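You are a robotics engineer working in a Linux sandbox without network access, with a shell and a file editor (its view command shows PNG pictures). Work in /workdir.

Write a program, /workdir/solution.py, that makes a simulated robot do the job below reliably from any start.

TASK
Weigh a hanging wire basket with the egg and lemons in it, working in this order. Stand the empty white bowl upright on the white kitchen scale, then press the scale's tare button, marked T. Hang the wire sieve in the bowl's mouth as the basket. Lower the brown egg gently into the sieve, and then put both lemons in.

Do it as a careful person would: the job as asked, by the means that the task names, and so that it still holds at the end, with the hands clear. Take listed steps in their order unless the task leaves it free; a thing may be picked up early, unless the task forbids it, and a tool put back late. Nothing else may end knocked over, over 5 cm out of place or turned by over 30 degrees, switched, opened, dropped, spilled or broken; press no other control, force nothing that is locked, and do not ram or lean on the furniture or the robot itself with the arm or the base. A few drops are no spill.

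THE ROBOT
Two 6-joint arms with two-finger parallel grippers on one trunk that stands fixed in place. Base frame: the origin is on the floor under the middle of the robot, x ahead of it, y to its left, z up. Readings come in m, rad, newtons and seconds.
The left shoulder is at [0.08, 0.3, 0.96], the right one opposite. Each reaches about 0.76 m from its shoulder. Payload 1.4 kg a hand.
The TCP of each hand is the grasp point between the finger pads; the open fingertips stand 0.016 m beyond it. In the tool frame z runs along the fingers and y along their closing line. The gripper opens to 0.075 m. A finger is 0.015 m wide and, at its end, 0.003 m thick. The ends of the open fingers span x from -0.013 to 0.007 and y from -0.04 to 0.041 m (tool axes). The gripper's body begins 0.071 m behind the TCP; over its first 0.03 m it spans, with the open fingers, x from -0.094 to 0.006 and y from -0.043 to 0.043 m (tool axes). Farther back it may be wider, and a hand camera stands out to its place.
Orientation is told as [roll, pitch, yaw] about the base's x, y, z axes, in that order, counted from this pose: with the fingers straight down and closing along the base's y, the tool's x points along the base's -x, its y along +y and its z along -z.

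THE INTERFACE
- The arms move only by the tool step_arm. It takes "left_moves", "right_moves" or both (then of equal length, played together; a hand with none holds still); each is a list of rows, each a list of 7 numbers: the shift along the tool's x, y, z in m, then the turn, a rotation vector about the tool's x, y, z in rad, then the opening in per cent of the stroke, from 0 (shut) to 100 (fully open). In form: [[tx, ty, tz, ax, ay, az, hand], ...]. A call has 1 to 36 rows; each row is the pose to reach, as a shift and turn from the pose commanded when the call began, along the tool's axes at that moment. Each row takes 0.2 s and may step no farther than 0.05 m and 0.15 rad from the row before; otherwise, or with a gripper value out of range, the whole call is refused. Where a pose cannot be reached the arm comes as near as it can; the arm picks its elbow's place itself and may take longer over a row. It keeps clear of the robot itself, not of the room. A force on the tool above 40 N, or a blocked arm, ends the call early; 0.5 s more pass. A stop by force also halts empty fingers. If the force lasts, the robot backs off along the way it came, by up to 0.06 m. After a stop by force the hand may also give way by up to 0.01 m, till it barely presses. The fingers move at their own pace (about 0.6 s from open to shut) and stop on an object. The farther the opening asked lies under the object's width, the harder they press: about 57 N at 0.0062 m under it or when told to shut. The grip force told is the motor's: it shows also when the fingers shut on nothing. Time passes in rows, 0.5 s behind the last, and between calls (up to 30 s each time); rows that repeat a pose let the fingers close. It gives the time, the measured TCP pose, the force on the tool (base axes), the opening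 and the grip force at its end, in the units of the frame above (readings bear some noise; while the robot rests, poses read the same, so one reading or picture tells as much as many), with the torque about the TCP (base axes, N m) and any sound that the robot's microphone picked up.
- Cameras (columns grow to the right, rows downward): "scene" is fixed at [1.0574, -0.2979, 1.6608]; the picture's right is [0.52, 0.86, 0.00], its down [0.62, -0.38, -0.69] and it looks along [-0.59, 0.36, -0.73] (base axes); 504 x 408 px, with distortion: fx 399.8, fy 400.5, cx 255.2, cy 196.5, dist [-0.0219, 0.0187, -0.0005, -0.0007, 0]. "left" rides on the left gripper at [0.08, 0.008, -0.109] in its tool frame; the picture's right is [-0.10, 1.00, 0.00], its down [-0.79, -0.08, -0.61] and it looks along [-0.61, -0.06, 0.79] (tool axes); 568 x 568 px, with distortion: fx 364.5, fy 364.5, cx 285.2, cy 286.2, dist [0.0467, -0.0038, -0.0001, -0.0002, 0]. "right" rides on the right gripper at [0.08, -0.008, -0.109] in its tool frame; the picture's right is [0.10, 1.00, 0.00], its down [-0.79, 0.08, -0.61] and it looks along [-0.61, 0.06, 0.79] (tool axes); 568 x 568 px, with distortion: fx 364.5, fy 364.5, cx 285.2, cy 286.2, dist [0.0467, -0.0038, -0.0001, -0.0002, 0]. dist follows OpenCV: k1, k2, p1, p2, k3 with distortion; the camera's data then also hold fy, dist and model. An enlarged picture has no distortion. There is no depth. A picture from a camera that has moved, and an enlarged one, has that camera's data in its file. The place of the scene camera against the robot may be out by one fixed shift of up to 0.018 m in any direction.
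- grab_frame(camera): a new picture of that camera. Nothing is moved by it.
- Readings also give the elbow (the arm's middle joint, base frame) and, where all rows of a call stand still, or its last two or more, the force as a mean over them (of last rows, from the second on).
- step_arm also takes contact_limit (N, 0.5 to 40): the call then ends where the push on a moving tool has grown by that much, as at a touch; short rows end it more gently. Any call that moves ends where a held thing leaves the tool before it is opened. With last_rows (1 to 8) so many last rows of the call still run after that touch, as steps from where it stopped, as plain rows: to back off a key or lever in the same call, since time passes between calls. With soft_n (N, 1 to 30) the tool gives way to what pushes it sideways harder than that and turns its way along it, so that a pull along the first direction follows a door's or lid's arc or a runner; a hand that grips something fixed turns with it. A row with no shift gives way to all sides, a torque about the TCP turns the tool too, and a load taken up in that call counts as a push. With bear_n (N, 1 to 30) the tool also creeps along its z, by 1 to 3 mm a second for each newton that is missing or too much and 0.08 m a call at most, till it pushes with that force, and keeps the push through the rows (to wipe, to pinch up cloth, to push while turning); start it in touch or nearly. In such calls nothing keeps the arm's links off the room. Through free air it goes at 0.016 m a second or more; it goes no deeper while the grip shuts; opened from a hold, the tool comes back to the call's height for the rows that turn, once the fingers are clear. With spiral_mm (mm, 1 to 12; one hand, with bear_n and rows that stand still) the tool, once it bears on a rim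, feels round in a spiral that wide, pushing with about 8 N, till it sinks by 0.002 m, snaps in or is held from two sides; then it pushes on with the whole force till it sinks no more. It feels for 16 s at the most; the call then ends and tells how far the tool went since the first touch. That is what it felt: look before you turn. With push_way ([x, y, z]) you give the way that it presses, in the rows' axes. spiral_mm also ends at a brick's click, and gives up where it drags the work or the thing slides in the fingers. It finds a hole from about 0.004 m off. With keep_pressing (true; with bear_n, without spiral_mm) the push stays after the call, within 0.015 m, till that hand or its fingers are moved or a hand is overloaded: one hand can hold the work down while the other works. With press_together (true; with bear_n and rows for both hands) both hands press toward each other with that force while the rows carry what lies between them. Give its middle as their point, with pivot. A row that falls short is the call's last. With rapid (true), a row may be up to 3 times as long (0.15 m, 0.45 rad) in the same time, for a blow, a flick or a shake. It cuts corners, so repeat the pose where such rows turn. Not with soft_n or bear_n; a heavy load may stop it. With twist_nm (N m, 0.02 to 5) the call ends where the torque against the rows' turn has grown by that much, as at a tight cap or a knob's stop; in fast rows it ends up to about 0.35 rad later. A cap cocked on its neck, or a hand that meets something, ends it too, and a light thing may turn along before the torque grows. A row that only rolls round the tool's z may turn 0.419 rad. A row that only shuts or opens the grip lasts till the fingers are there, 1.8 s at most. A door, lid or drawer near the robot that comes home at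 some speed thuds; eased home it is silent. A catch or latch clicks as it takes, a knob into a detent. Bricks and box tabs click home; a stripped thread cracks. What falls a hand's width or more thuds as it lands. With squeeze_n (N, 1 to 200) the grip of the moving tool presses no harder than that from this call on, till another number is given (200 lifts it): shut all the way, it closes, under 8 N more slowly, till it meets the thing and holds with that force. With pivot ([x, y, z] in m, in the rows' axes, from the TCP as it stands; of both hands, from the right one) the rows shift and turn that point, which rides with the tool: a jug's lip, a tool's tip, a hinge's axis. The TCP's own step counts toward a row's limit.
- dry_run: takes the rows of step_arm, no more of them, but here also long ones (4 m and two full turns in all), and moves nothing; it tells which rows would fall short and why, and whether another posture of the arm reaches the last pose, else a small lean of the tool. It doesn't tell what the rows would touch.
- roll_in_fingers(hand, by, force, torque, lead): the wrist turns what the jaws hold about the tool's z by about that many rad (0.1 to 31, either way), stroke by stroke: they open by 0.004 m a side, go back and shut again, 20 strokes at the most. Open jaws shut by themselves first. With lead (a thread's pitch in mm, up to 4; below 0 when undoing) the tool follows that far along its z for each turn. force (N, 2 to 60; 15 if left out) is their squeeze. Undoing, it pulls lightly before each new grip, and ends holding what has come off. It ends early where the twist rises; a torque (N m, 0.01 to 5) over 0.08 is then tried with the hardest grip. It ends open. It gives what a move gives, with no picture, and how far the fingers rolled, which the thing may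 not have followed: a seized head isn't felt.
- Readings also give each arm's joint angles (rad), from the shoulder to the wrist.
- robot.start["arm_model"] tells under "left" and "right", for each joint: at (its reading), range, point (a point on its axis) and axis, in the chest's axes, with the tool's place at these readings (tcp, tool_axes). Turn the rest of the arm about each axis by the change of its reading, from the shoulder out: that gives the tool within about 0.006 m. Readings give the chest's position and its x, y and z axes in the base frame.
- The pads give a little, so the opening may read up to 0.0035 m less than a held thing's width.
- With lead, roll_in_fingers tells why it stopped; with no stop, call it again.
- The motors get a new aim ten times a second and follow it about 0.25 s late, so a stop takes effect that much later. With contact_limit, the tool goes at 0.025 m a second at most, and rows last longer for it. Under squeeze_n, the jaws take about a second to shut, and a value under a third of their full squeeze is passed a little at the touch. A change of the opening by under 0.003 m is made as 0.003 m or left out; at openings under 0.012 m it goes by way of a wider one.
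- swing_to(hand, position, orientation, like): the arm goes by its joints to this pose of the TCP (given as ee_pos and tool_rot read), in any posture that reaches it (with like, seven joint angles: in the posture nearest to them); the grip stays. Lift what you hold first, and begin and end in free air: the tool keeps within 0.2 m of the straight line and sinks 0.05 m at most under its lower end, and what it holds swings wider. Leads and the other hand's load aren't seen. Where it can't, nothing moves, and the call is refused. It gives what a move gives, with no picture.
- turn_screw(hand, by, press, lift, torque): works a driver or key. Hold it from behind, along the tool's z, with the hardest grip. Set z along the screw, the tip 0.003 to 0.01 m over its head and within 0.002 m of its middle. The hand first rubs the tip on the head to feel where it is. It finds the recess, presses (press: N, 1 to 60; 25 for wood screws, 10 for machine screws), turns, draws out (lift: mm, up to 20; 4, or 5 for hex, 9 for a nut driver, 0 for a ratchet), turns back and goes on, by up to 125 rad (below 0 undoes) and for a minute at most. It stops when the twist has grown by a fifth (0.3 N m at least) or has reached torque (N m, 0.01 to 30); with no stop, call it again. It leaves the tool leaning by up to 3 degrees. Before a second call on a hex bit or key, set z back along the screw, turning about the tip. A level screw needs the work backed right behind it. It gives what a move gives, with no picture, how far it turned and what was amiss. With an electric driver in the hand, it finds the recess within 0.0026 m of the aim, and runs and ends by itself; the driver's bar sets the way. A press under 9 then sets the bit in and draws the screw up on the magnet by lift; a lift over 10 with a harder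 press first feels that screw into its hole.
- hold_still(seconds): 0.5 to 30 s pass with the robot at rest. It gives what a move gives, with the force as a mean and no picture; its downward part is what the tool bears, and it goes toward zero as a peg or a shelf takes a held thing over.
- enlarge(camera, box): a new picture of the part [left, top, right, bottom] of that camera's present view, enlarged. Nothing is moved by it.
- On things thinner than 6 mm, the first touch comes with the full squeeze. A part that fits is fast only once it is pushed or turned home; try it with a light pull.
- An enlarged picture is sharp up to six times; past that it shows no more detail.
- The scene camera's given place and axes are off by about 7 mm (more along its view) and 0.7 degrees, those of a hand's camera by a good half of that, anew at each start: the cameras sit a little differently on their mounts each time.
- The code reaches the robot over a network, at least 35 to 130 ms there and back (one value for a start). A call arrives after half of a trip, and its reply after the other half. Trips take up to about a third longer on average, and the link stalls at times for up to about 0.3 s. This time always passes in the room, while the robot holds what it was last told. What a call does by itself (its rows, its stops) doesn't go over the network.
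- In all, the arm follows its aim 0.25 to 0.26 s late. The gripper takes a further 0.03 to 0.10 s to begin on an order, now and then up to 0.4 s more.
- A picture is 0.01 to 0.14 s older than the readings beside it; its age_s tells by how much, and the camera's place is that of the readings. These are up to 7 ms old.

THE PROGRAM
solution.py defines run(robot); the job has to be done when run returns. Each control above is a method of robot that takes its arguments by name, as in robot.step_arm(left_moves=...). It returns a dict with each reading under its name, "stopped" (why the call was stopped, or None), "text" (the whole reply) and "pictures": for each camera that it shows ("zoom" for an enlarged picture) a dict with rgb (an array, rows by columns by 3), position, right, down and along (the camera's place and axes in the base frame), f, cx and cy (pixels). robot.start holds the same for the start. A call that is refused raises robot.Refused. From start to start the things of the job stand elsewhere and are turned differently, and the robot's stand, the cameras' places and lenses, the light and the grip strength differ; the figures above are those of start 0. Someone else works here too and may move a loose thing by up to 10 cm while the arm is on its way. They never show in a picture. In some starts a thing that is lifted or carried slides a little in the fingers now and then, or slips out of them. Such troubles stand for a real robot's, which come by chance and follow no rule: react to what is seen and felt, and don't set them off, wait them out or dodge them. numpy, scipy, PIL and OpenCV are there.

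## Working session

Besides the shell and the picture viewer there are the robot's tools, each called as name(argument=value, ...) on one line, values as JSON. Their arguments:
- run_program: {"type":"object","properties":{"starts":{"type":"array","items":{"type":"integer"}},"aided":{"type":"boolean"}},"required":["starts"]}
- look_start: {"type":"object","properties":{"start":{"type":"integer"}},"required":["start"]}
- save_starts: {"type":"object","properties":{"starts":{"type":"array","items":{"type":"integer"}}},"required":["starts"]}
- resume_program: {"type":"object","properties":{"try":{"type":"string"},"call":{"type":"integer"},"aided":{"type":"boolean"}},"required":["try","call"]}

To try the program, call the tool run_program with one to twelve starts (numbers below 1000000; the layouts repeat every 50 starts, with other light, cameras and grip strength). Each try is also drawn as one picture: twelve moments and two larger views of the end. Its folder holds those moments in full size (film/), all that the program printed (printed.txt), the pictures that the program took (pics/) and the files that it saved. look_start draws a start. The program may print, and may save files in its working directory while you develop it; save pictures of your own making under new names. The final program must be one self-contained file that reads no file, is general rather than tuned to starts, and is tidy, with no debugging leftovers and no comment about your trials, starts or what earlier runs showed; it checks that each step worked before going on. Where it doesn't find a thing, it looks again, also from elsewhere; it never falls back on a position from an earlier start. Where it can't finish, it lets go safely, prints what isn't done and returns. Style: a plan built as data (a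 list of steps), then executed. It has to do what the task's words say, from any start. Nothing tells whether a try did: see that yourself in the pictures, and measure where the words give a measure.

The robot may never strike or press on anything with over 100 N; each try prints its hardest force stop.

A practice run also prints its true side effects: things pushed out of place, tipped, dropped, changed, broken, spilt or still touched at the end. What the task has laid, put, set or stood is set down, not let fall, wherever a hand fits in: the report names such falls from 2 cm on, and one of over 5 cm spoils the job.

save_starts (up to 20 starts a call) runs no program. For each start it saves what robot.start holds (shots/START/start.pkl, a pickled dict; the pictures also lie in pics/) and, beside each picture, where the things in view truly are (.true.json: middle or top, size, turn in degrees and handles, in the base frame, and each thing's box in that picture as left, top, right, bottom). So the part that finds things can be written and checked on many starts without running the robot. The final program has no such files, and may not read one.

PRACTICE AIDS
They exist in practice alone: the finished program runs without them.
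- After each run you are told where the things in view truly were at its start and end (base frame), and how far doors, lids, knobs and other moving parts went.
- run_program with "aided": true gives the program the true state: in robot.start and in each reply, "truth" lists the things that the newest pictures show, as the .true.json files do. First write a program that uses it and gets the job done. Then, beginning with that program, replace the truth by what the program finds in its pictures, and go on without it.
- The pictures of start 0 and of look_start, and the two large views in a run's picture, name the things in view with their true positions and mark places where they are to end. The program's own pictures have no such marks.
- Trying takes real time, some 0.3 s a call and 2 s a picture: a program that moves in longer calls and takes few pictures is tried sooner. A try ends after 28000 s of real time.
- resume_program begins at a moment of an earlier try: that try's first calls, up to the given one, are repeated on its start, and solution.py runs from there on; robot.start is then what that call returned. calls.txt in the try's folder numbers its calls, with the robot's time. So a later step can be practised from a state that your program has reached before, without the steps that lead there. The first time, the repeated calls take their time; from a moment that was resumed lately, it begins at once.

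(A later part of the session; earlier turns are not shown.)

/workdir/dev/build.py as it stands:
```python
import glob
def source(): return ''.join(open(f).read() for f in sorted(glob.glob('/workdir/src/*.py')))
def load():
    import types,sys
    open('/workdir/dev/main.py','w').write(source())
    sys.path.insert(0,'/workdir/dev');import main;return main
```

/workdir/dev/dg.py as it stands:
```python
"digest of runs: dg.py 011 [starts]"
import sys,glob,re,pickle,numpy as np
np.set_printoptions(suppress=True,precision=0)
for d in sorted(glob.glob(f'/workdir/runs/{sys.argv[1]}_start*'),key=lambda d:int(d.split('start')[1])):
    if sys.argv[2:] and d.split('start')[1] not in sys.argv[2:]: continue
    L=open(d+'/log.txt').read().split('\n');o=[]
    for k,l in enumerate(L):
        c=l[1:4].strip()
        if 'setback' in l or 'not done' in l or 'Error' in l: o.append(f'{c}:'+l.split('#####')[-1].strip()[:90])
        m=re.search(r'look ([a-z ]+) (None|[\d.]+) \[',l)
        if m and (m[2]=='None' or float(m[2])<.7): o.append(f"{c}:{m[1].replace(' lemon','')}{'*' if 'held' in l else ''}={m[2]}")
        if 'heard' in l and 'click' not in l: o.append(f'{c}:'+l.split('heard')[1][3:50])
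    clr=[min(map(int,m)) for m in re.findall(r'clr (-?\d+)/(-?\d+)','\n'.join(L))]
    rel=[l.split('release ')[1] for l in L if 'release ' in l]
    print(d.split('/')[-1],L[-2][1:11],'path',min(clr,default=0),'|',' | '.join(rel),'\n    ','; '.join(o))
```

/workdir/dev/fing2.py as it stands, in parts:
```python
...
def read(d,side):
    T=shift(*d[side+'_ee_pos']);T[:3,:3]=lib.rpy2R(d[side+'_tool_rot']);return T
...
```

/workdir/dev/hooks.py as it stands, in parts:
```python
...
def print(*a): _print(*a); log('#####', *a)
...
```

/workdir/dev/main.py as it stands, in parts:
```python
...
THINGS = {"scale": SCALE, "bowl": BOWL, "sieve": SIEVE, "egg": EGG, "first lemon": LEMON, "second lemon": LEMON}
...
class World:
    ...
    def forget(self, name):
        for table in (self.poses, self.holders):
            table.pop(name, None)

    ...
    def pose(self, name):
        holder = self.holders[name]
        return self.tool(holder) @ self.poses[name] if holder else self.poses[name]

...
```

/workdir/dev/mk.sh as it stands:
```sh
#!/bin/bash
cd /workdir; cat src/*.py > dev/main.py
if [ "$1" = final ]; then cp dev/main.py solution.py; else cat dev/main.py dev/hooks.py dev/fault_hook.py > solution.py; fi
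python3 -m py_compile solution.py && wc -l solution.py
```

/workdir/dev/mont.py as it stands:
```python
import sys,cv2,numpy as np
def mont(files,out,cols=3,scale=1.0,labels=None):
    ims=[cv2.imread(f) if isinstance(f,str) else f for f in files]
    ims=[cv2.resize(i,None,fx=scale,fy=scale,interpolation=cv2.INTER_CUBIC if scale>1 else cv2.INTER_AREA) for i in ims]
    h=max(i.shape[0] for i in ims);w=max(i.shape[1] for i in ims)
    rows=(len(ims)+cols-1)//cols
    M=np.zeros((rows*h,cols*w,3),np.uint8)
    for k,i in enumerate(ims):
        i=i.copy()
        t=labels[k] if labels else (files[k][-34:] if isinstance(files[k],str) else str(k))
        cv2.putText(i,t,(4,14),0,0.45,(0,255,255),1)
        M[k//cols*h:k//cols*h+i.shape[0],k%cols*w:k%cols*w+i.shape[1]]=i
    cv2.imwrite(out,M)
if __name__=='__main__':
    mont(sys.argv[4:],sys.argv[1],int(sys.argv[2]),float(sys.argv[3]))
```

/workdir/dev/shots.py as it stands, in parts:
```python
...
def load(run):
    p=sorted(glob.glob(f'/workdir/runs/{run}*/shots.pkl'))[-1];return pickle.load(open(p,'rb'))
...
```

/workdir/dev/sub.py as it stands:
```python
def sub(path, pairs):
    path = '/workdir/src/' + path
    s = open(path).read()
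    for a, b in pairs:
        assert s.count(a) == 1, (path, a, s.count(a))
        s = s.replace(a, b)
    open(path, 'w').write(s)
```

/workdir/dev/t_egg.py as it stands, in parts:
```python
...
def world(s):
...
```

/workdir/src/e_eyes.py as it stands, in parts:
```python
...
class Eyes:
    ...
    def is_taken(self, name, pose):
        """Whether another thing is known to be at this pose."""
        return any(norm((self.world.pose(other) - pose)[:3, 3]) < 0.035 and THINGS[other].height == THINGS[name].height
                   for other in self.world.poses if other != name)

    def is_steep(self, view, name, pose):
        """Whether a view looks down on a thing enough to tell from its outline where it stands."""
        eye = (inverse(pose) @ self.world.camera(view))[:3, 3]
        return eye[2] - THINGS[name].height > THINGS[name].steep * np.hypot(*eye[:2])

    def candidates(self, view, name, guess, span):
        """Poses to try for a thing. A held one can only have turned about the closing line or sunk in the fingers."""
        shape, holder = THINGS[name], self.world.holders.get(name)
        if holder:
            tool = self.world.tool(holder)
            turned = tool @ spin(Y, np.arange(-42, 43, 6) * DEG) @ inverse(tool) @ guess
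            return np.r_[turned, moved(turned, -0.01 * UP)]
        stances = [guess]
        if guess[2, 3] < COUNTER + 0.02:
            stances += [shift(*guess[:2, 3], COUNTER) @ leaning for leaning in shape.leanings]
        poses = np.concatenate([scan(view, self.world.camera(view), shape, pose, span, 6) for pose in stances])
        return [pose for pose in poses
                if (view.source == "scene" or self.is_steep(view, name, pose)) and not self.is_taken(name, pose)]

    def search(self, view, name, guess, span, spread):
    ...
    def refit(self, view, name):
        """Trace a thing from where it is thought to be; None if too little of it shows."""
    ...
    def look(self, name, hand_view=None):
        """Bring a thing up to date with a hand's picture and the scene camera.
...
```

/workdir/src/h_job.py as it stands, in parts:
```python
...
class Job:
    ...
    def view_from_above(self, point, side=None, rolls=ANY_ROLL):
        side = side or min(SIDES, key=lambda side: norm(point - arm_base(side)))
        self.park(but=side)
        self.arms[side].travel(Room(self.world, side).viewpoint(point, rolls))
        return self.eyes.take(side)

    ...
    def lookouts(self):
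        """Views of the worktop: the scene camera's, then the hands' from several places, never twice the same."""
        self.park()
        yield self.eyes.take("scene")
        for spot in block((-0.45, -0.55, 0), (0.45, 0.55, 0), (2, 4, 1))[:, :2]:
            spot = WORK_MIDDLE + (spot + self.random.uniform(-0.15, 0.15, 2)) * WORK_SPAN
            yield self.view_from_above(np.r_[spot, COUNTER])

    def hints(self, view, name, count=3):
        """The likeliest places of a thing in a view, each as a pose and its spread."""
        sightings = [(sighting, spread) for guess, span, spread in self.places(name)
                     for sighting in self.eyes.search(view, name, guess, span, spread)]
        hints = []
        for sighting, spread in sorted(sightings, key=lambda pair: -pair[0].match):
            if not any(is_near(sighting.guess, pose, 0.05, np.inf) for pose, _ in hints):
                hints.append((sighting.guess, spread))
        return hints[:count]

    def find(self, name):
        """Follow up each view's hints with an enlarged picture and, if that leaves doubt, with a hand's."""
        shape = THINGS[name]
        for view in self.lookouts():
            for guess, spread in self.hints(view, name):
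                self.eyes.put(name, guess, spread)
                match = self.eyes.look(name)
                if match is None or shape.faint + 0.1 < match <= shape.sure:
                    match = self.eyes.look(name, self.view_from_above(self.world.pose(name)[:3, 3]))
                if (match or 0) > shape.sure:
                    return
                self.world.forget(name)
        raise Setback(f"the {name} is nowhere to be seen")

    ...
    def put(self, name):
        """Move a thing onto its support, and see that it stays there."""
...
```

run_program(starts=[109,101,207,218,209,210,205,17], aided=true)

```text
start 109: the program ran to its end; ended at 451 s after 247 calls; force stops 0; side effects: none; picture: runs/018_start109/film.png
truly, at the start (base frame, m): cereal bowl middle [0.63, 0.11, 0.934], turned -180.0 degrees; kitchen scale pan top [0.628, -0.09, 0.918], turned -90.0 degrees; kitchen scale tare button middle [0.524, -0.145, 0.919], slid to -0.0 (shut 0.0, open 0.002); sieve middle [0.65, -0.29, 0.946], turned -180.0 degrees; egg middle [0.47, -0.24, 0.92], turned -22.0 degrees; lemon middle [0.442, -0.061, 0.928]; lemon middle [0.467, 0.293, 0.929]; kitchen scale middle [0.61, -0.09, 0.909], turned -90.0 degrees; top baking unit drawer middle [0.634, -0.438, 0.771], slid to 0.0 (shut 0.0, open 0.475); glass mixing bowl middle [0.55, -0.61, 0.959], turned -90.0 degrees; second baking unit drawer middle [0.634, -0.438, 0.629], slid to 0.0 (shut 0.0, open 0.475); biscuit dough middle [0.75, 0.25, 0.912]
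truly, at the end (base frame, m): cereal bowl middle [0.616, -0.091, 0.952], turned 131.0 degrees; kitchen scale tare button middle [0.524, -0.145, 0.919], slid to -0.0 (shut 0.0, open 0.002); sieve middle [0.554, -0.113, 1.009], turned -161.0 degrees; egg middle [0.65, -0.094, 0.983], turned -31.0 degrees; lemon middle [0.61, -0.059, 0.991]; lemon middle [0.604, -0.121, 0.99]; glass mixing bowl middle [0.55, -0.61, 0.959], turned -90.0 degrees
truly, parts that move: kitchen scale tare button slides from 0 (shut) to 2 (open) mm: -0 at the start, -0 to 1.1 on the way, -0 at the end; top baking unit drawer slides from 0 (shut) to 475 (open) mm: 0 at the start, 0 to 0 on the way, 0 at the end; second baking unit drawer slides from 0 (shut) to 475 (open) mm: 0 at the start, 0 to 0 on the way, 0 at the end; right baking cupboard door turns from 0 (shut) to 108 (open) degrees: 0 at the start, 0 to 0 on the way, 0 at the end
bring the empty hands above the things
find the things
stand the bowl on the scale
press the tare button
hang the sieve in the bowl
lower the egg into the sieve
put the first lemon in
put the second lemon in
draw back and look the result over
all done

start 101: the program ran to its end; ended at 447 s after 225 calls; force stops 0; side effects: none; picture: runs/018_start101/film.png
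truly, at the start (base frame, m): cereal bowl middle [0.53, 0.21, 0.934], turned -180.0 degrees; kitchen scale pan top [0.528, 0.01, 0.918], turned -90.0 degrees; kitchen scale tare button middle [0.424, -0.045, 0.919], slid to -0.0 (shut 0.0, open 0.002); sieve middle [0.55, -0.19, 0.946], turned -180.0 degrees; egg middle [0.37, -0.14, 0.92], turned -22.0 degrees; lemon middle [0.35, 0.176, 0.928]; lemon middle [0.39, 0.258, 0.929]; glass mixing bowl middle [0.45, -0.51, 0.959], turned -90.0 degrees; biscuit dough middle [0.65, 0.35, 0.912]; kitchen scale middle [0.51, 0.01, 0.909], turned -90.0 degrees; whisk middle [0.639, -0.502, 0.922], turned 62.0 degrees; top baking unit drawer middle [0.534, -0.338, 0.771], slid to 0.0 (shut 0.0, open 0.475); pastry brush middle [0.7, 0.21, 0.906], turned -2.0 degrees
truly, at the end (base frame, m): cereal bowl middle [0.535, 0.007, 0.952], turned 156.0 degrees; kitchen scale tare button middle [0.424, -0.045, 0.919], slid to -0.0 (shut 0.0, open 0.002); sieve middle [0.47, -0.002, 1.009], turned -173.0 degrees; egg middle [0.565, 0.014, 0.982], turned -65.0 degrees; lemon middle [0.525, 0.037, 1.0]; lemon middle [0.533, -0.024, 0.991]; glass mixing bowl middle [0.45, -0.51, 0.959], turned -90.0 degrees; biscuit dough middle [0.65, 0.35, 0.912]; whisk middle [0.639, -0.502, 0.922], turned 62.0 degrees
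truly, parts that move: kitchen scale tare button slides from 0 (shut) to 2 (open) mm: -0 at the start, -0 to 1 on the way, -0 at the end; top baking unit drawer slides from 0 (shut) to 475 (open) mm: 0 at the start, 0 to 0 on the way, 0 at the end; right baking cupboard door turns from 0 (shut) to 108 (open) degrees: 0 at the start, 0 to 0 on the way, 0 at the end
find the things
stand the bowl on the scale
press the tare button
hang the sieve in the bowl
lower the egg into the sieve
put the first lemon in
put the second lemon in
draw back and look the result over
all done

start 207: the program ran to its end; ended at 448 s after 242 calls; force stops 0; side effects: none; picture: runs/018_start207/film.png
truly, at the start (base frame, m): cereal bowl middle [0.63, 0.21, 0.934], turned -180.0 degrees; kitchen scale pan top [0.628, 0.01, 0.918], turned -90.0 degrees; kitchen scale tare button middle [0.524, -0.045, 0.919], slid to -0.0 (shut 0.0, open 0.002); sieve middle [0.65, -0.19, 0.946], turned -180.0 degrees; egg middle [0.47, -0.14, 0.92], turned -22.0 degrees; lemon middle [0.428, 0.087, 0.928]; lemon middle [0.474, 0.236, 0.929]; glass mixing bowl middle [0.55, -0.51, 0.959], turned -90.0 degrees; top baking unit drawer middle [0.634, -0.338, 0.771], slid to 0.0 (shut 0.0, open 0.475); second baking unit drawer middle [0.634, -0.338, 0.629], slid to 0.0 (shut 0.0, open 0.475); right baking cupboard door middle [0.436, 0.184, 0.506], turned to 0.0 degrees (shut 0.0, open 108.0); kitchen scale middle [0.61, 0.01, 0.909], turned -90.0 degrees
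truly, at the end (base frame, m): cereal bowl middle [0.615, 0.007, 0.952], turned -178.0 degrees; kitchen scale tare button middle [0.524, -0.045, 0.919], slid to -0.0 (shut 0.0, open 0.002); sieve middle [0.55, -0.002, 1.008], turned -172.0 degrees; egg middle [0.644, 0.02, 0.983], turned -85.0 degrees; lemon middle [0.617, -0.024, 0.99]; lemon middle [0.595, 0.03, 0.995]; glass mixing bowl middle [0.55, -0.51, 0.959], turned -90.0 degrees
truly, parts that move: kitchen scale tare button slides from 0 (shut) to 2 (open) mm: -0 at the start, -0 to 2 on the way, -0 at the end; top baking unit drawer slides from 0 (shut) to 475 (open) mm: 0 at the start, 0 to 0 on the way, 0 at the end; second baking unit drawer slides from 0 (shut) to 475 (open) mm: 0 at the start, 0 to 0 on the way, 0 at the end; right baking cupboard door turns from 0 (shut) to 108 (open) degrees: 0 at the start, 0 to 0 on the way, 0 at the end
bring the empty hands above the things
find the things
stand the bowl on the scale
press the tare button
hang the sieve in the bowl
lower the egg into the sieve
put the first lemon in
put the second lemon in
draw back and look the result over
all done

start 218: the program ran to its end; ended at 456 s after 243 calls; force stops 0; side effects: none; picture: runs/018_start218/film.png
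truly, at the start (base frame, m): cereal bowl middle [0.63, 0.21, 0.934], turned -180.0 degrees; kitchen scale pan top [0.628, 0.01, 0.918], turned -90.0 degrees; kitchen scale tare button middle [0.524, -0.045, 0.919], slid to -0.0 (shut 0.0, open 0.002); sieve middle [0.65, -0.19, 0.946], turned -180.0 degrees; egg middle [0.47, -0.14, 0.92], turned -22.0 degrees; lemon middle [0.443, 0.056, 0.928]; lemon middle [0.491, 0.223, 0.929]; glass mixing bowl middle [0.55, -0.51, 0.959], turned -90.0 degrees; top baking unit drawer middle [0.634, -0.338, 0.771], slid to 0.0 (shut 0.0, open 0.475); right baking cupboard door middle [0.436, 0.184, 0.506], turned to 0.0 degrees (shut 0.0, open 108.0); second baking unit drawer middle [0.634, -0.338, 0.629], slid to 0.0 (shut 0.0, open 0.475); kitchen scale middle [0.61, 0.01, 0.909], turned -90.0 degrees; biscuit dough middle [0.75, 0.35, 0.912]
truly, at the end (base frame, m): cereal bowl middle [0.617, 0.01, 0.952], turned 166.0 degrees; kitchen scale pan top [0.628, 0.01, 0.918], turned -90.0 degrees; kitchen scale tare button middle [0.524, -0.045, 0.919], slid to -0.0 (shut 0.0, open 0.002); sieve middle [0.554, -0.006, 1.009], turned -166.0 degrees; egg middle [0.636, 0.023, 0.982], turned -46.0 degrees; lemon middle [0.652, -0.002, 1.019]; lemon middle [0.601, -0.017, 0.99]; glass mixing bowl middle [0.55, -0.51, 0.959], turned -90.0 degrees
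truly, parts that move: kitchen scale tare button slides from 0 (shut) to 2 (open) mm: -0 at the start, -0 to 1 on the way, -0 at the end; top baking unit drawer slides from 0 (shut) to 475 (open) mm: 0 at the start, 0 to 0 on the way, 0 at the end; right baking cupboard door turns from 0 (shut) to 108 (open) degrees: 0 at the start, 0 to 0 on the way, 0 at the end; second baking unit drawer slides from 0 (shut) to 475 (open) mm: 0 at the start, 0 to 0 on the way, 0 at the end
bring the empty hands above the things
find the things
stand the bowl on the scale
press the tare button
hang the sieve in the bowl
lower the egg into the sieve
put the first lemon in
put the second lemon in
draw back and look the result over
all done

start 209: the program ran to its end; ended at 227 s after 113 calls; force stops 0; side effects: none; picture: runs/018_start209/film.png
truly, at the start (base frame, m): cereal bowl middle [0.63, 0.11, 0.934], turned -180.0 degrees; kitchen scale pan top [0.628, -0.09, 0.918], turned -90.0 degrees; kitchen scale tare button middle [0.524, -0.145, 0.919], slid to -0.0 (shut 0.0, open 0.002); sieve middle [0.65, -0.29, 0.946], turned -180.0 degrees; egg middle [0.47, -0.24, 0.92], turned -22.0 degrees; lemon middle [0.442, -0.061, 0.928]; lemon middle [0.467, 0.293, 0.929]; kitchen scale middle [0.61, -0.09, 0.909], turned -90.0 degrees; top baking unit drawer middle [0.634, -0.438, 0.771], slid to 0.0 (shut 0.0, open 0.475); glass mixing bowl middle [0.55, -0.61, 0.959], turned -90.0 degrees; second baking unit drawer middle [0.634, -0.438, 0.629], slid to 0.0 (shut 0.0, open 0.475); biscuit dough middle [0.75, 0.25, 0.912]
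truly, at the end (base frame, m): cereal bowl middle [0.614, -0.091, 0.952], turned -166.0 degrees; kitchen scale pan top [0.628, -0.09, 0.918], turned -90.0 degrees; kitchen scale tare button middle [0.524, -0.145, 0.919], slid to -0.0 (shut 0.0, open 0.002); sieve middle [0.65, -0.29, 0.946], turned -180.0 degrees; egg middle [0.47, -0.24, 0.92], turned -22.0 degrees; lemon middle [0.442, -0.061, 0.928]; lemon middle [0.467, 0.293, 0.929]; glass mixing bowl middle [0.55, -0.61, 0.959], turned -90.0 degrees
truly, parts that move: kitchen scale tare button slides from 0 (shut) to 2 (open) mm: -0 at the start, -0 to 1.5 on the way, -0 at the end; top baking unit drawer slides from 0 (shut) to 475 (open) mm: 0 at the start, 0 to 0 on the way, 0 at the end; second baking unit drawer slides from 0 (shut) to 475 (open) mm: 0 at the start, 0 to 0 on the way, 0 at the end
bring the empty hands above the things
find the things
stand the bowl on the scale
press the tare button
hang the sieve in the bowl
setback: neither arm can get there
hang the sieve in the bowl
setback: neither arm can get there
hang the sieve in the bowl
setback: neither arm can get there
hang the sieve in the bowl
setback: neither arm can get there
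hang the sieve in the bowl
setback: neither arm can get there
not done: hang the sieve in the bowl; lower the egg into the sieve; put the first lemon in; put the second lemon in; draw back and look the result over

start 210: the program ran to its end; ended at 469 s after 225 calls; force stops 0; side effects: none; picture: runs/018_start210/film.png
truly, at the start (base frame, m): cereal bowl middle [0.53, 0.16, 0.934], turned -180.0 degrees; kitchen scale pan top [0.528, -0.04, 0.918], turned -90.0 degrees; kitchen scale tare button middle [0.424, -0.095, 0.919], slid to -0.0 (shut 0.0, open 0.002); sieve middle [0.55, -0.24, 0.946], turned -180.0 degrees; egg middle [0.37, -0.19, 0.92], turned -22.0 degrees; lemon middle [0.346, 0.21, 0.928]; lemon middle [0.432, 0.319, 0.929]; glass mixing bowl middle [0.45, -0.56, 0.959], turned -90.0 degrees; biscuit dough middle [0.65, 0.3, 0.912]; top baking unit drawer middle [0.534, -0.388, 0.771], slid to 0.0 (shut 0.0, open 0.475); kitchen scale middle [0.51, -0.04, 0.909], turned -90.0 degrees; whisk middle [0.639, -0.552, 0.922], turned 62.0 degrees
truly, at the end (base frame, m): cereal bowl middle [0.537, -0.044, 0.952], turned 162.0 degrees; kitchen scale tare button middle [0.424, -0.095, 0.919], slid to -0.0 (shut 0.0, open 0.002); sieve middle [0.472, -0.049, 1.01], turned -177.0 degrees; egg middle [0.567, -0.036, 0.982], turned -69.0 degrees; lemon middle [0.529, -0.018, 1.006]; lemon middle [0.534, -0.076, 0.991]; biscuit dough middle [0.65, 0.3, 0.912]; glass mixing bowl middle [0.45, -0.56, 0.959], turned -90.0 degrees
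truly, parts that move: kitchen scale tare button slides from 0 (shut) to 2 (open) mm: -0 at the start, -0 to 1.9 on the way, -0 at the end; top baking unit drawer slides from 0 (shut) to 475 (open) mm: 0 at the start, 0 to 0 on the way, 0 at the end; second baking unit drawer slides from 0 (shut) to 475 (open) mm: 0 at the start, 0 to 0 on the way, 0 at the end; right baking cupboard door turns from 0 (shut) to 108 (open) degrees: 0 at the start, 0 to 0 on the way, 0 at the end
find the things
stand the bowl on the scale
press the tare button
hang the sieve in the bowl
lower the egg into the sieve
put the first lemon in
put the second lemon in
draw back and look the result over
all done

start 205: the program ran to its end; ended at 426 s after 244 calls; force stops 0; side effects: none; picture: runs/018_start205/film.png
truly, at the start (base frame, m): cereal bowl middle [0.599, 0.146, 0.934], turned -2.0 degrees; kitchen scale pan top [0.628, -0.04, 0.918], turned -90.0 degrees; kitchen scale tare button middle [0.524, -0.095, 0.919], slid to -0.0 (shut 0.0, open 0.002); sieve middle [0.65, -0.24, 0.946], turned -180.0 degrees; egg middle [0.47, -0.19, 0.92], turned -22.0 degrees; lemon middle [0.451, 0.136, 0.928]; lemon middle [0.446, 0.297, 0.929]; top baking unit drawer middle [0.634, -0.388, 0.771], slid to 0.0 (shut 0.0, open 0.475); glass mixing bowl middle [0.55, -0.56, 0.959], turned -90.0 degrees; kitchen scale middle [0.61, -0.04, 0.909], turned -90.0 degrees; second baking unit drawer middle [0.634, -0.388, 0.629], slid to 0.0 (shut 0.0, open 0.475); right baking cupboard door middle [0.436, 0.134, 0.506], turned to 0.0 degrees (shut 0.0, open 108.0); biscuit dough middle [0.75, 0.3, 0.912]
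truly, at the end (base frame, m): cereal bowl middle [0.618, -0.043, 0.952], turned 11.0 degrees; kitchen scale tare button middle [0.524, -0.095, 0.919], slid to -0.0 (shut 0.0, open 0.002); sieve middle [0.553, -0.05, 1.009], turned -175.0 degrees; egg middle [0.644, -0.02, 0.982], turned -83.0 degrees; lemon middle [0.618, -0.069, 0.99]; lemon middle [0.589, -0.013, 1.003]; glass mixing bowl middle [0.55, -0.56, 0.959], turned -90.0 degrees
truly, parts that move: kitchen scale tare button slides from 0 (shut) to 2 (open) mm: -0 at the start, -0 to 2 on the way, -0 at the end; top baking unit drawer slides from 0 (shut) to 475 (open) mm: 0 at the start, 0 to 0 on the way, 0 at the end; second baking unit drawer slides from 0 (shut) to 475 (open) mm: 0 at the start, 0 to 0 on the way, 0 at the end; right baking cupboard door turns from 0 (shut) to 108 (open) degrees: 0 at the start, 0 to 0 on the way, 0 at the end
bring the empty hands above the things
find the things
stand the bowl on the scale
press the tare button
hang the sieve in the bowl
lower the egg into the sieve
put the first lemon in
put the second lemon in
draw back and look the result over
all done

start 17: the program ran to its end; ended at 437 s after 246 calls; force stops 0; side effects: none; picture: runs/018_start17/film.png
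truly, at the start (base frame, m): cereal bowl middle [0.596, 0.184, 0.934], turned -91.0 degrees; kitchen scale pan top [0.628, 0.01, 0.918], turned -90.0 degrees; kitchen scale tare button middle [0.524, -0.045, 0.919], slid to -0.0 (shut 0.0, open 0.002); sieve middle [0.65, -0.19, 0.946], turned -180.0 degrees; egg middle [0.47, -0.14, 0.92], turned -22.0 degrees; lemon middle [0.436, 0.138, 0.928]; lemon middle [0.485, 0.391, 0.929]; glass mixing bowl middle [0.55, -0.51, 0.959], turned -90.0 degrees; top baking unit drawer middle [0.634, -0.338, 0.771], slid to 0.0 (shut 0.0, open 0.475); second baking unit drawer middle [0.634, -0.338, 0.629], slid to 0.0 (shut 0.0, open 0.475); right baking cupboard door middle [0.436, 0.184, 0.506], turned to 0.0 degrees (shut 0.0, open 108.0); kitchen scale middle [0.61, 0.01, 0.909], turned -90.0 degrees; biscuit dough middle [0.75, 0.35, 0.912]
truly, at the end (base frame, m): cereal bowl middle [0.613, 0.009, 0.952], turned -127.0 degrees; kitchen scale pan top [0.628, 0.01, 0.918], turned -90.0 degrees; kitchen scale tare button middle [0.524, -0.045, 0.919], slid to -0.0 (shut 0.0, open 0.002); sieve middle [0.548, 0.0, 1.009], turned -173.0 degrees; egg middle [0.637, 0.029, 0.982], turned -82.0 degrees; lemon middle [0.617, -0.021, 0.989]; lemon middle [0.594, 0.03, 1.007]; glass mixing bowl middle [0.55, -0.51, 0.959], turned -90.0 degrees
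truly, parts that move: kitchen scale tare button slides from 0 (shut) to 2 (open) mm: -0 at the start, -0 to 1.9 on the way, -0 at the end; top baking unit drawer slides from 0 (shut) to 475 (open) mm: 0 at the start, 0 to 0 on the way, 0 at the end; second baking unit drawer slides from 0 (shut) to 475 (open) mm: 0 at the start, 0 to 0 on the way, 0 at the end; right baking cupboard door turns from 0 (shut) to 108 (open) degrees: 0 at the start, 0 to 0 on the way, 0 at the end
bring the empty hands above the things
find the things
stand the bowl on the scale
press the tare button
hang the sieve in the bowl
lower the egg into the sieve
put the first lemon in
put the second lemon in
draw back and look the result over
all done
```

```bash
cd /workdir; grep -n "sieve\|find" runs/018_start209/log.txt | sed 's/\[s[^]]*\]/[..]/' | cut -c1-190 | head -14; grep -m1 "look sieve" runs/018_start209/log.txt | cut -c1-200; cd dev; python3 - <<'E'
from shots import *
S=load('018_start209')
print([(s['call'],s['source'][0],max([round(float(f['match']),2) for f in s['fits'] if f['name']=='sieve'])) for s in S if any(f['name']=='sieve' for f in s['fits'])])
E
```

```text
10:[  8  12.7] ##### find the things
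14:[ 12  19.2] find scale [] at [627.5 -59.2 900. ] yaw 1 tilt 0.0 err [17.5 30.8 -0. ]
16:[ 14  19.2] find bowl [] at [642.  138.2 900.1] yaw -0 tilt 0.1 err [12.  28.2  0.1]
17:[ 17  19.2] look sieve 0.4 [..] at [616. 166. 900.] yaw 35 tilt 6.5 err [-89.9 416.8   1.1]
18:[ 19  19.2] look sieve 0.69 [..] at [ 586.6 -510.5  904. ] yaw 98 tilt 22.9 err [ -51.4 -298.3  -16. ]
20:[ 23  61.3] look sieve 0.88 [r21:1.00/0.12/0.4 r21:1.00/0.19/2.4 s22:1.00/0.62/1.3 s22:1.00/0.60/1.3 s23:1.00/0.67/3.5 s23:1.00/0.81/8.2 s23:1.00/0.64/1.4 s23:1.00/0.62/5.0 s23:1.00/0.59/
21:[ 23  61.3] find sieve [] at [ 659.2 -512.5  904. ] yaw 93 tilt 24.2 err [  13.5 -301.8  -18. ]
24:[ 26  76.6] find egg [] at [ 492.1 -214.5  921. ] yaw -103 tilt 0.2 err [22.1 25.5  1. ]
26:[ 28  76.6] find first lemon [] at [474.5 315.1 928.5] yaw -8 tilt 0.0 err [ 7.5 22.1 -0.5]
28:[ 30  76.6] find second lemon [] at [457.8 -39.9 928.5] yaw 3 tilt 0.6 err [15.8 21.1  0.5]
44:[ 47 116.4] look sieve 0.87 [..] at [ 629.1 -545.3  904. ] yaw 92 tilt 24.2 err [ -18.5 -334.6  -17.9]
82:[ 84 183.4] look sieve 0.83 [..] at [ 632.  -551.2  904. ] yaw 92 tilt 24.1 err [ -15.8 -340.5  -17.8]
99:[102 204.6] ##### hang the sieve in the bowl
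101:[105 207.5] look sieve 0.85 [..] at [ 631.7 -551.2  904. ] yaw 92 tilt 24.1 err [ -16.  -340.4  -17.8]
[ 17  19.2] look sieve 0.4 [s16:1.00/0.40/0.6 s16:1.00/0.38/0.5 s17:1.00/0.36/0.4 s17:1.00/0.37/1.3 s17:1.00/0.48/0.4 s17:1.00/0.40/0.8 s17:1.00/0.23/2.5 s17:1.00/0.31/2.5 s17:1.00/0.09/4.0 s17:0.95/0
[(15, 's', 0.61), (16, 's', 0.4), (17, 's', 0.48), (18, 's', 0.69), (19, 's', 0.69), (21, 'r', 0.27), (22, 's', 0.62), (23, 's', 0.88), (32, 'l', 0.0), (35, 'l', 0.45), (37, 'l', 0.44), (40, 'r', 0.0), (42, 'r', 0.0), (44, 'r', 0.0), (46, 's', 0.68), (47, 's', 0.87), (83, 's', 0.7), (84, 's', 0.83), (104, 's', 0.68), (105, 's', 0.85), (106, 's', 0.68), (107, 's', 0.85), (108, 's', 0.68), (109, 's', 0.83), (110, 's', 0.7), (111, 's', 0.85), (112, 's', 0.77)]
```

```bash
cd /workdir/dev; python3 shots.py 018_start209 3 1 15 18 21 23 47 105
```

```text
(no output)
```

View /workdir/view/a.png

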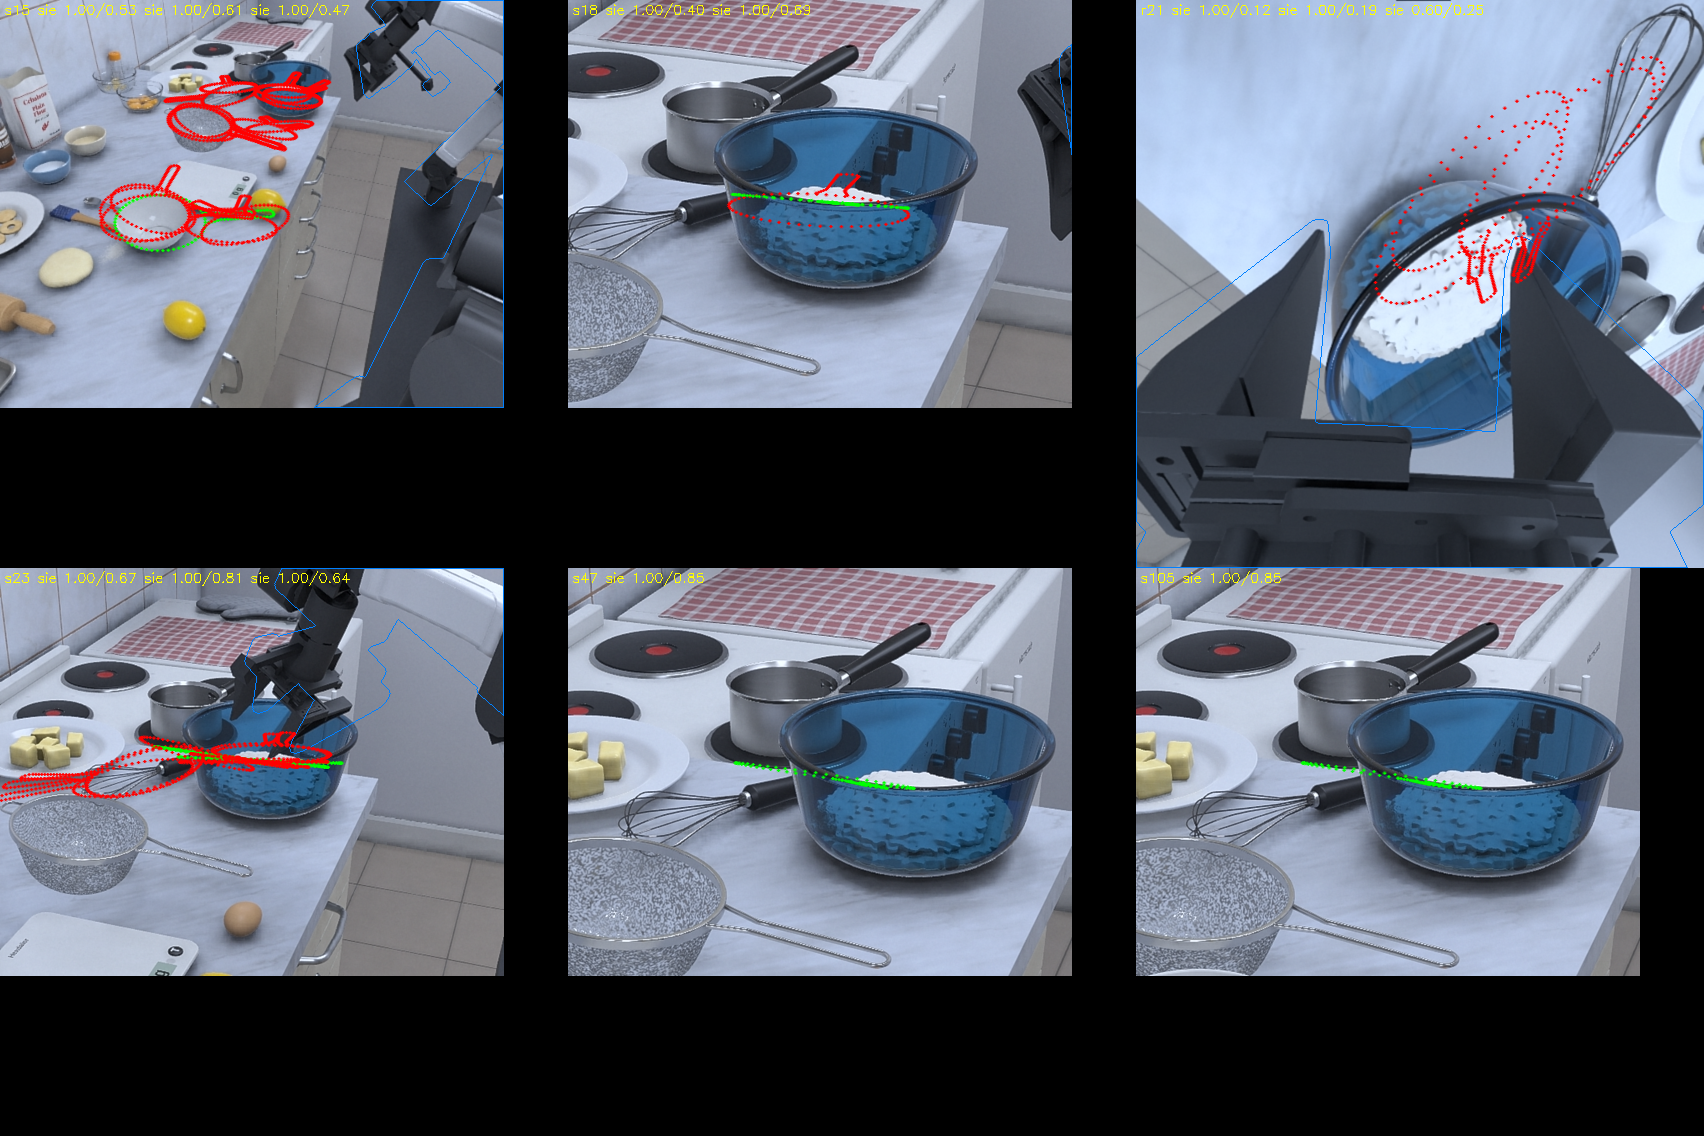

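```bash
cd /workdir; python3 - <<'E'
exec(open('/workdir/dev/sub.py').read())
sub('e_eyes.py',[
('''    def is_steep(self, view, name, pose):
''','''    def is_steep(self, view, name, pose, share=1.0):
'''),
('> THINGS[name].steep * np.hypot(*eye[:2])','> share * THINGS[name].steep * np.hypot(*eye[:2])'),
('''        return [pose for pose in poses
                if (view.source == "scene" or self.is_steep(view, name, pose)) and not self.is_taken(name, pose)]
''','''        share = 0.65 if view.source == "scene" else 1.0
        return [pose for pose in poses if self.is_steep(view, name, pose, share) and not self.is_taken(name, pose)]
'''),
])
sub('h_job.py',[
('''    def find(self, name):
        """Follow up each view's hints with an enlarged picture and, if that leaves doubt, with a hand's."""
        shape = THINGS[name]
        for view in self.lookouts():
            for guess, spread in self.hints(view, name):
                self.eyes.put(name, guess, spread)
                match = self.eyes.look(name)
                if match is None or shape.faint + 0.1 < match <= shape.sure:
                    match = self.eyes.look(name, self.view_from_above(self.world.pose(name)[:3, 3]))
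                if (match or 0) > shape.sure:
                    return
                self.world.forget(name)
''','''    def is_confirmed(self, name):
        """Follow up a hint with an enlarged picture and, if that leaves doubt, with a hand's."""
        shape, eyes = THINGS[name], self.eyes
        match = eyes.look(name)
        if match is not None and match < shape.faint + 0.15:
            return False
        if (match or 0) > shape.sure and eyes.is_steep(eyes.overview, name, self.world.pose(name)):
            return True
        view = self.view_from_above(self.world.pose(name)[:3, 3])
        match, sighting = eyes.look(name, view), eyes.refit(view, name)
        return bool(sighting) and sighting.match > shape.fair and (match or 0) > shape.sure

    def find(self, name):
        for view in self.lookouts():
            for guess, spread in self.hints(view, name):
                self.eyes.put(name, guess, spread)
                if self.is_confirmed(name):
                    return
                self.world.forget(name)
'''),
('def hints(self, view, name, count=3):','def hints(self, view, name, count=4):'),
])
E
dev/mk.sh; python3 dev/dg.py 018 | cut -c1-260; grep -h "find sieve" -B3 runs/018_start{109,101,207,218,210,205,17}/log.txt | grep "look sieve" | sed 's/\[[slr][0-9][^]]*\]/[..]/' | cut -c1-120
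```

```text
1834 solution.py
018_start17 245 436.4] path -1 | bow d2,-0 c35 | sie d0,0 c43 | egg d5,-0 c2 | fir d1,-33 c6 | sec d5,-25 c6 
     161:egg*=None; 222:second*=0.56
018_start101 224 446.6] path 11 | bow d3,0 c29 | sie d2,-1 c72 | egg d2,-5 c5 | fir d3,-17 c7 | sec d10,-32 c9 
     9:sieve=0.58; 145:egg*=None; 202:second*=0.62
018_start109 246 451.1] path 12 | bow d2,-0 c12 | sie d1,-0 c68 | egg d5,-5 c5 | fir d14,-30 c8 | sec d25,-42 c8 
     17:sieve=0.49; 21:sieve=0.63; 142:egg=None; 163:egg*=None; 232:second*=None
018_start205 243 425.4] path 18 | bow d1,-0 c34 | sie d1,-2 c17 | egg d3,-2 c5 | fir d14,-35 c6 | sec d9,-37 c4 
     155:egg*=None; 189:first*=None; 227:second*=0.62; 238:second=0.44
018_start207 241 447.5] path 16 | bow d3,-0 c30 | sie d2,-0 c72 | egg d3,-6 c4 | fir d9,-32 c6 | sec d8,-34 c7 
     155:egg*=None; 187:first*=None; 228:second*=0.62
018_start209 112 207.5] path 34 | bow d2,-0 c35 
     17:sieve=0.4; 19:sieve=0.69; 61:bowl*=None; 105:setback: neither arm can get there; 107:setback: neither arm can get there; 109:setback: neither arm can get there; 111:setback: neither arm can get there; 112:setback: neither arm can get there; 112:not don
018_start210 224 468.3] path 9 | bow d3,-0 c30 | sie d7,1 c65 | egg d4,-5 c6 | fir d3,-27 c8 | sec d8,-21 c8 
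     178:first*=0.62
018_start218 242 455.4] path 16 | bow d1,-0 c36 | sie d4,1 c68 | egg d10,-5 c4 | fir d17,-32 c8 | sec d16,-38 c7 
     160:egg*=None
[ 21  50.5] look sieve 0.63 [..] at [ 559.8 -582.3  900. ] yaw 95 tilt 6.6 err [ -85.  -360.4    1. ]
[ 22  50.5] look sieve 0.94 [..] at [ 720.5 -298.3  900.2] yaw -0 tilt 6.5 err [ 2.3 -8.7  1.4]
[  9   6.2] look sieve 0.58 [..] at [ 607.3 -192.8  900.1] yaw -91 tilt 5.4 err [58.5 64.5  2.5]
[ 11  34.6] look sieve 1.0 [..] at [ 604.3 -196.8  899.9] yaw -91 tilt 4.6 err [54.7 59.8  3.3]
[ 16  18.2] look sieve 0.97 [..] at [ 712.4 -211.9  900.6] yaw -1 tilt 7.1 err [ -6.3 -22.4   1. ]
[ 16  18.0] look sieve 1.0 [..] at [ 709.1 -197.7  900.6] yaw -0 tilt 7.3 err [-9.8 -8.5  0.7]
[  9  12.1] look sieve 0.78 [..] at [ 622.8 -260.1  900.4] yaw -1 tilt 7.4 err [  3.9 -19.2   0.4]
[ 16  17.0] look sieve 0.89 [..] at [ 729.7 -244.4  900.1] yaw -0 tilt 6.5 err [11.6 -4.9  1.3]
[ 17  17.5] look sieve 0.84 [..] at [ 735.9 -179.2  900.9] yaw 0 tilt 6.2 err [18.   9.1  2.5]
```

save_starts(starts=[250,251,252,253,254,255,256,257,258,259,260,261,262,263,264,265,266,267,268,269])

```text
shots/250: start.pkl, pics/000_scene.true.json, pics/000_right.true.json, pics/000_left.true.json
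shots/251: start.pkl, pics/000_scene.true.json, pics/000_right.true.json, pics/000_left.true.json
shots/252: start.pkl, pics/000_scene.true.json, pics/000_right.true.json, pics/000_left.true.json
shots/253: start.pkl, pics/000_scene.true.json, pics/000_right.true.json, pics/000_left.true.json
shots/254: start.pkl, pics/000_scene.true.json, pics/000_right.true.json, pics/000_left.true.json
shots/255: start.pkl, pics/000_scene.true.json, pics/000_right.true.json, pics/000_left.true.json
shots/256: start.pkl, pics/000_scene.true.json, pics/000_right.true.json, pics/000_left.true.json
shots/257: start.pkl, pics/000_scene.true.json, pics/000_right.true.json, pics/000_left.true.json
shots/258: start.pkl, pics/000_scene.true.json, pics/000_right.true.json, pics/000_left.true.json
shots/259: start.pkl, pics/000_scene.true.json, pics/000_right.true.json, pics/000_left.true.json
shots/260: start.pkl, pics/000_scene.true.json, pics/000_right.true.json, pics/000_left.true.json
shots/261: start.pkl, pics/000_scene.true.json, pics/000_right.true.json, pics/000_left.true.json
shots/262: start.pkl, pics/000_scene.true.json, pics/000_right.true.json, pics/000_left.true.json
shots/263: start.pkl, pics/000_scene.true.json, pics/000_right.true.json, pics/000_left.true.json
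shots/264: start.pkl, pics/000_scene.true.json, pics/000_right.true.json, pics/000_left.true.json
shots/265: start.pkl, pics/000_scene.true.json, pics/000_right.true.json, pics/000_left.true.json
shots/266: start.pkl, pics/000_scene.true.json, pics/000_right.true.json, pics/000_left.true.json
shots/267: start.pkl, pics/000_scene.true.json, pics/000_right.true.json, pics/000_left.true.json
shots/268: start.pkl, pics/000_scene.true.json, pics/000_right.true.json, pics/000_left.true.json
shots/269: start.pkl, pics/000_scene.true.json, pics/000_right.true.json, pics/000_left.true.json
```

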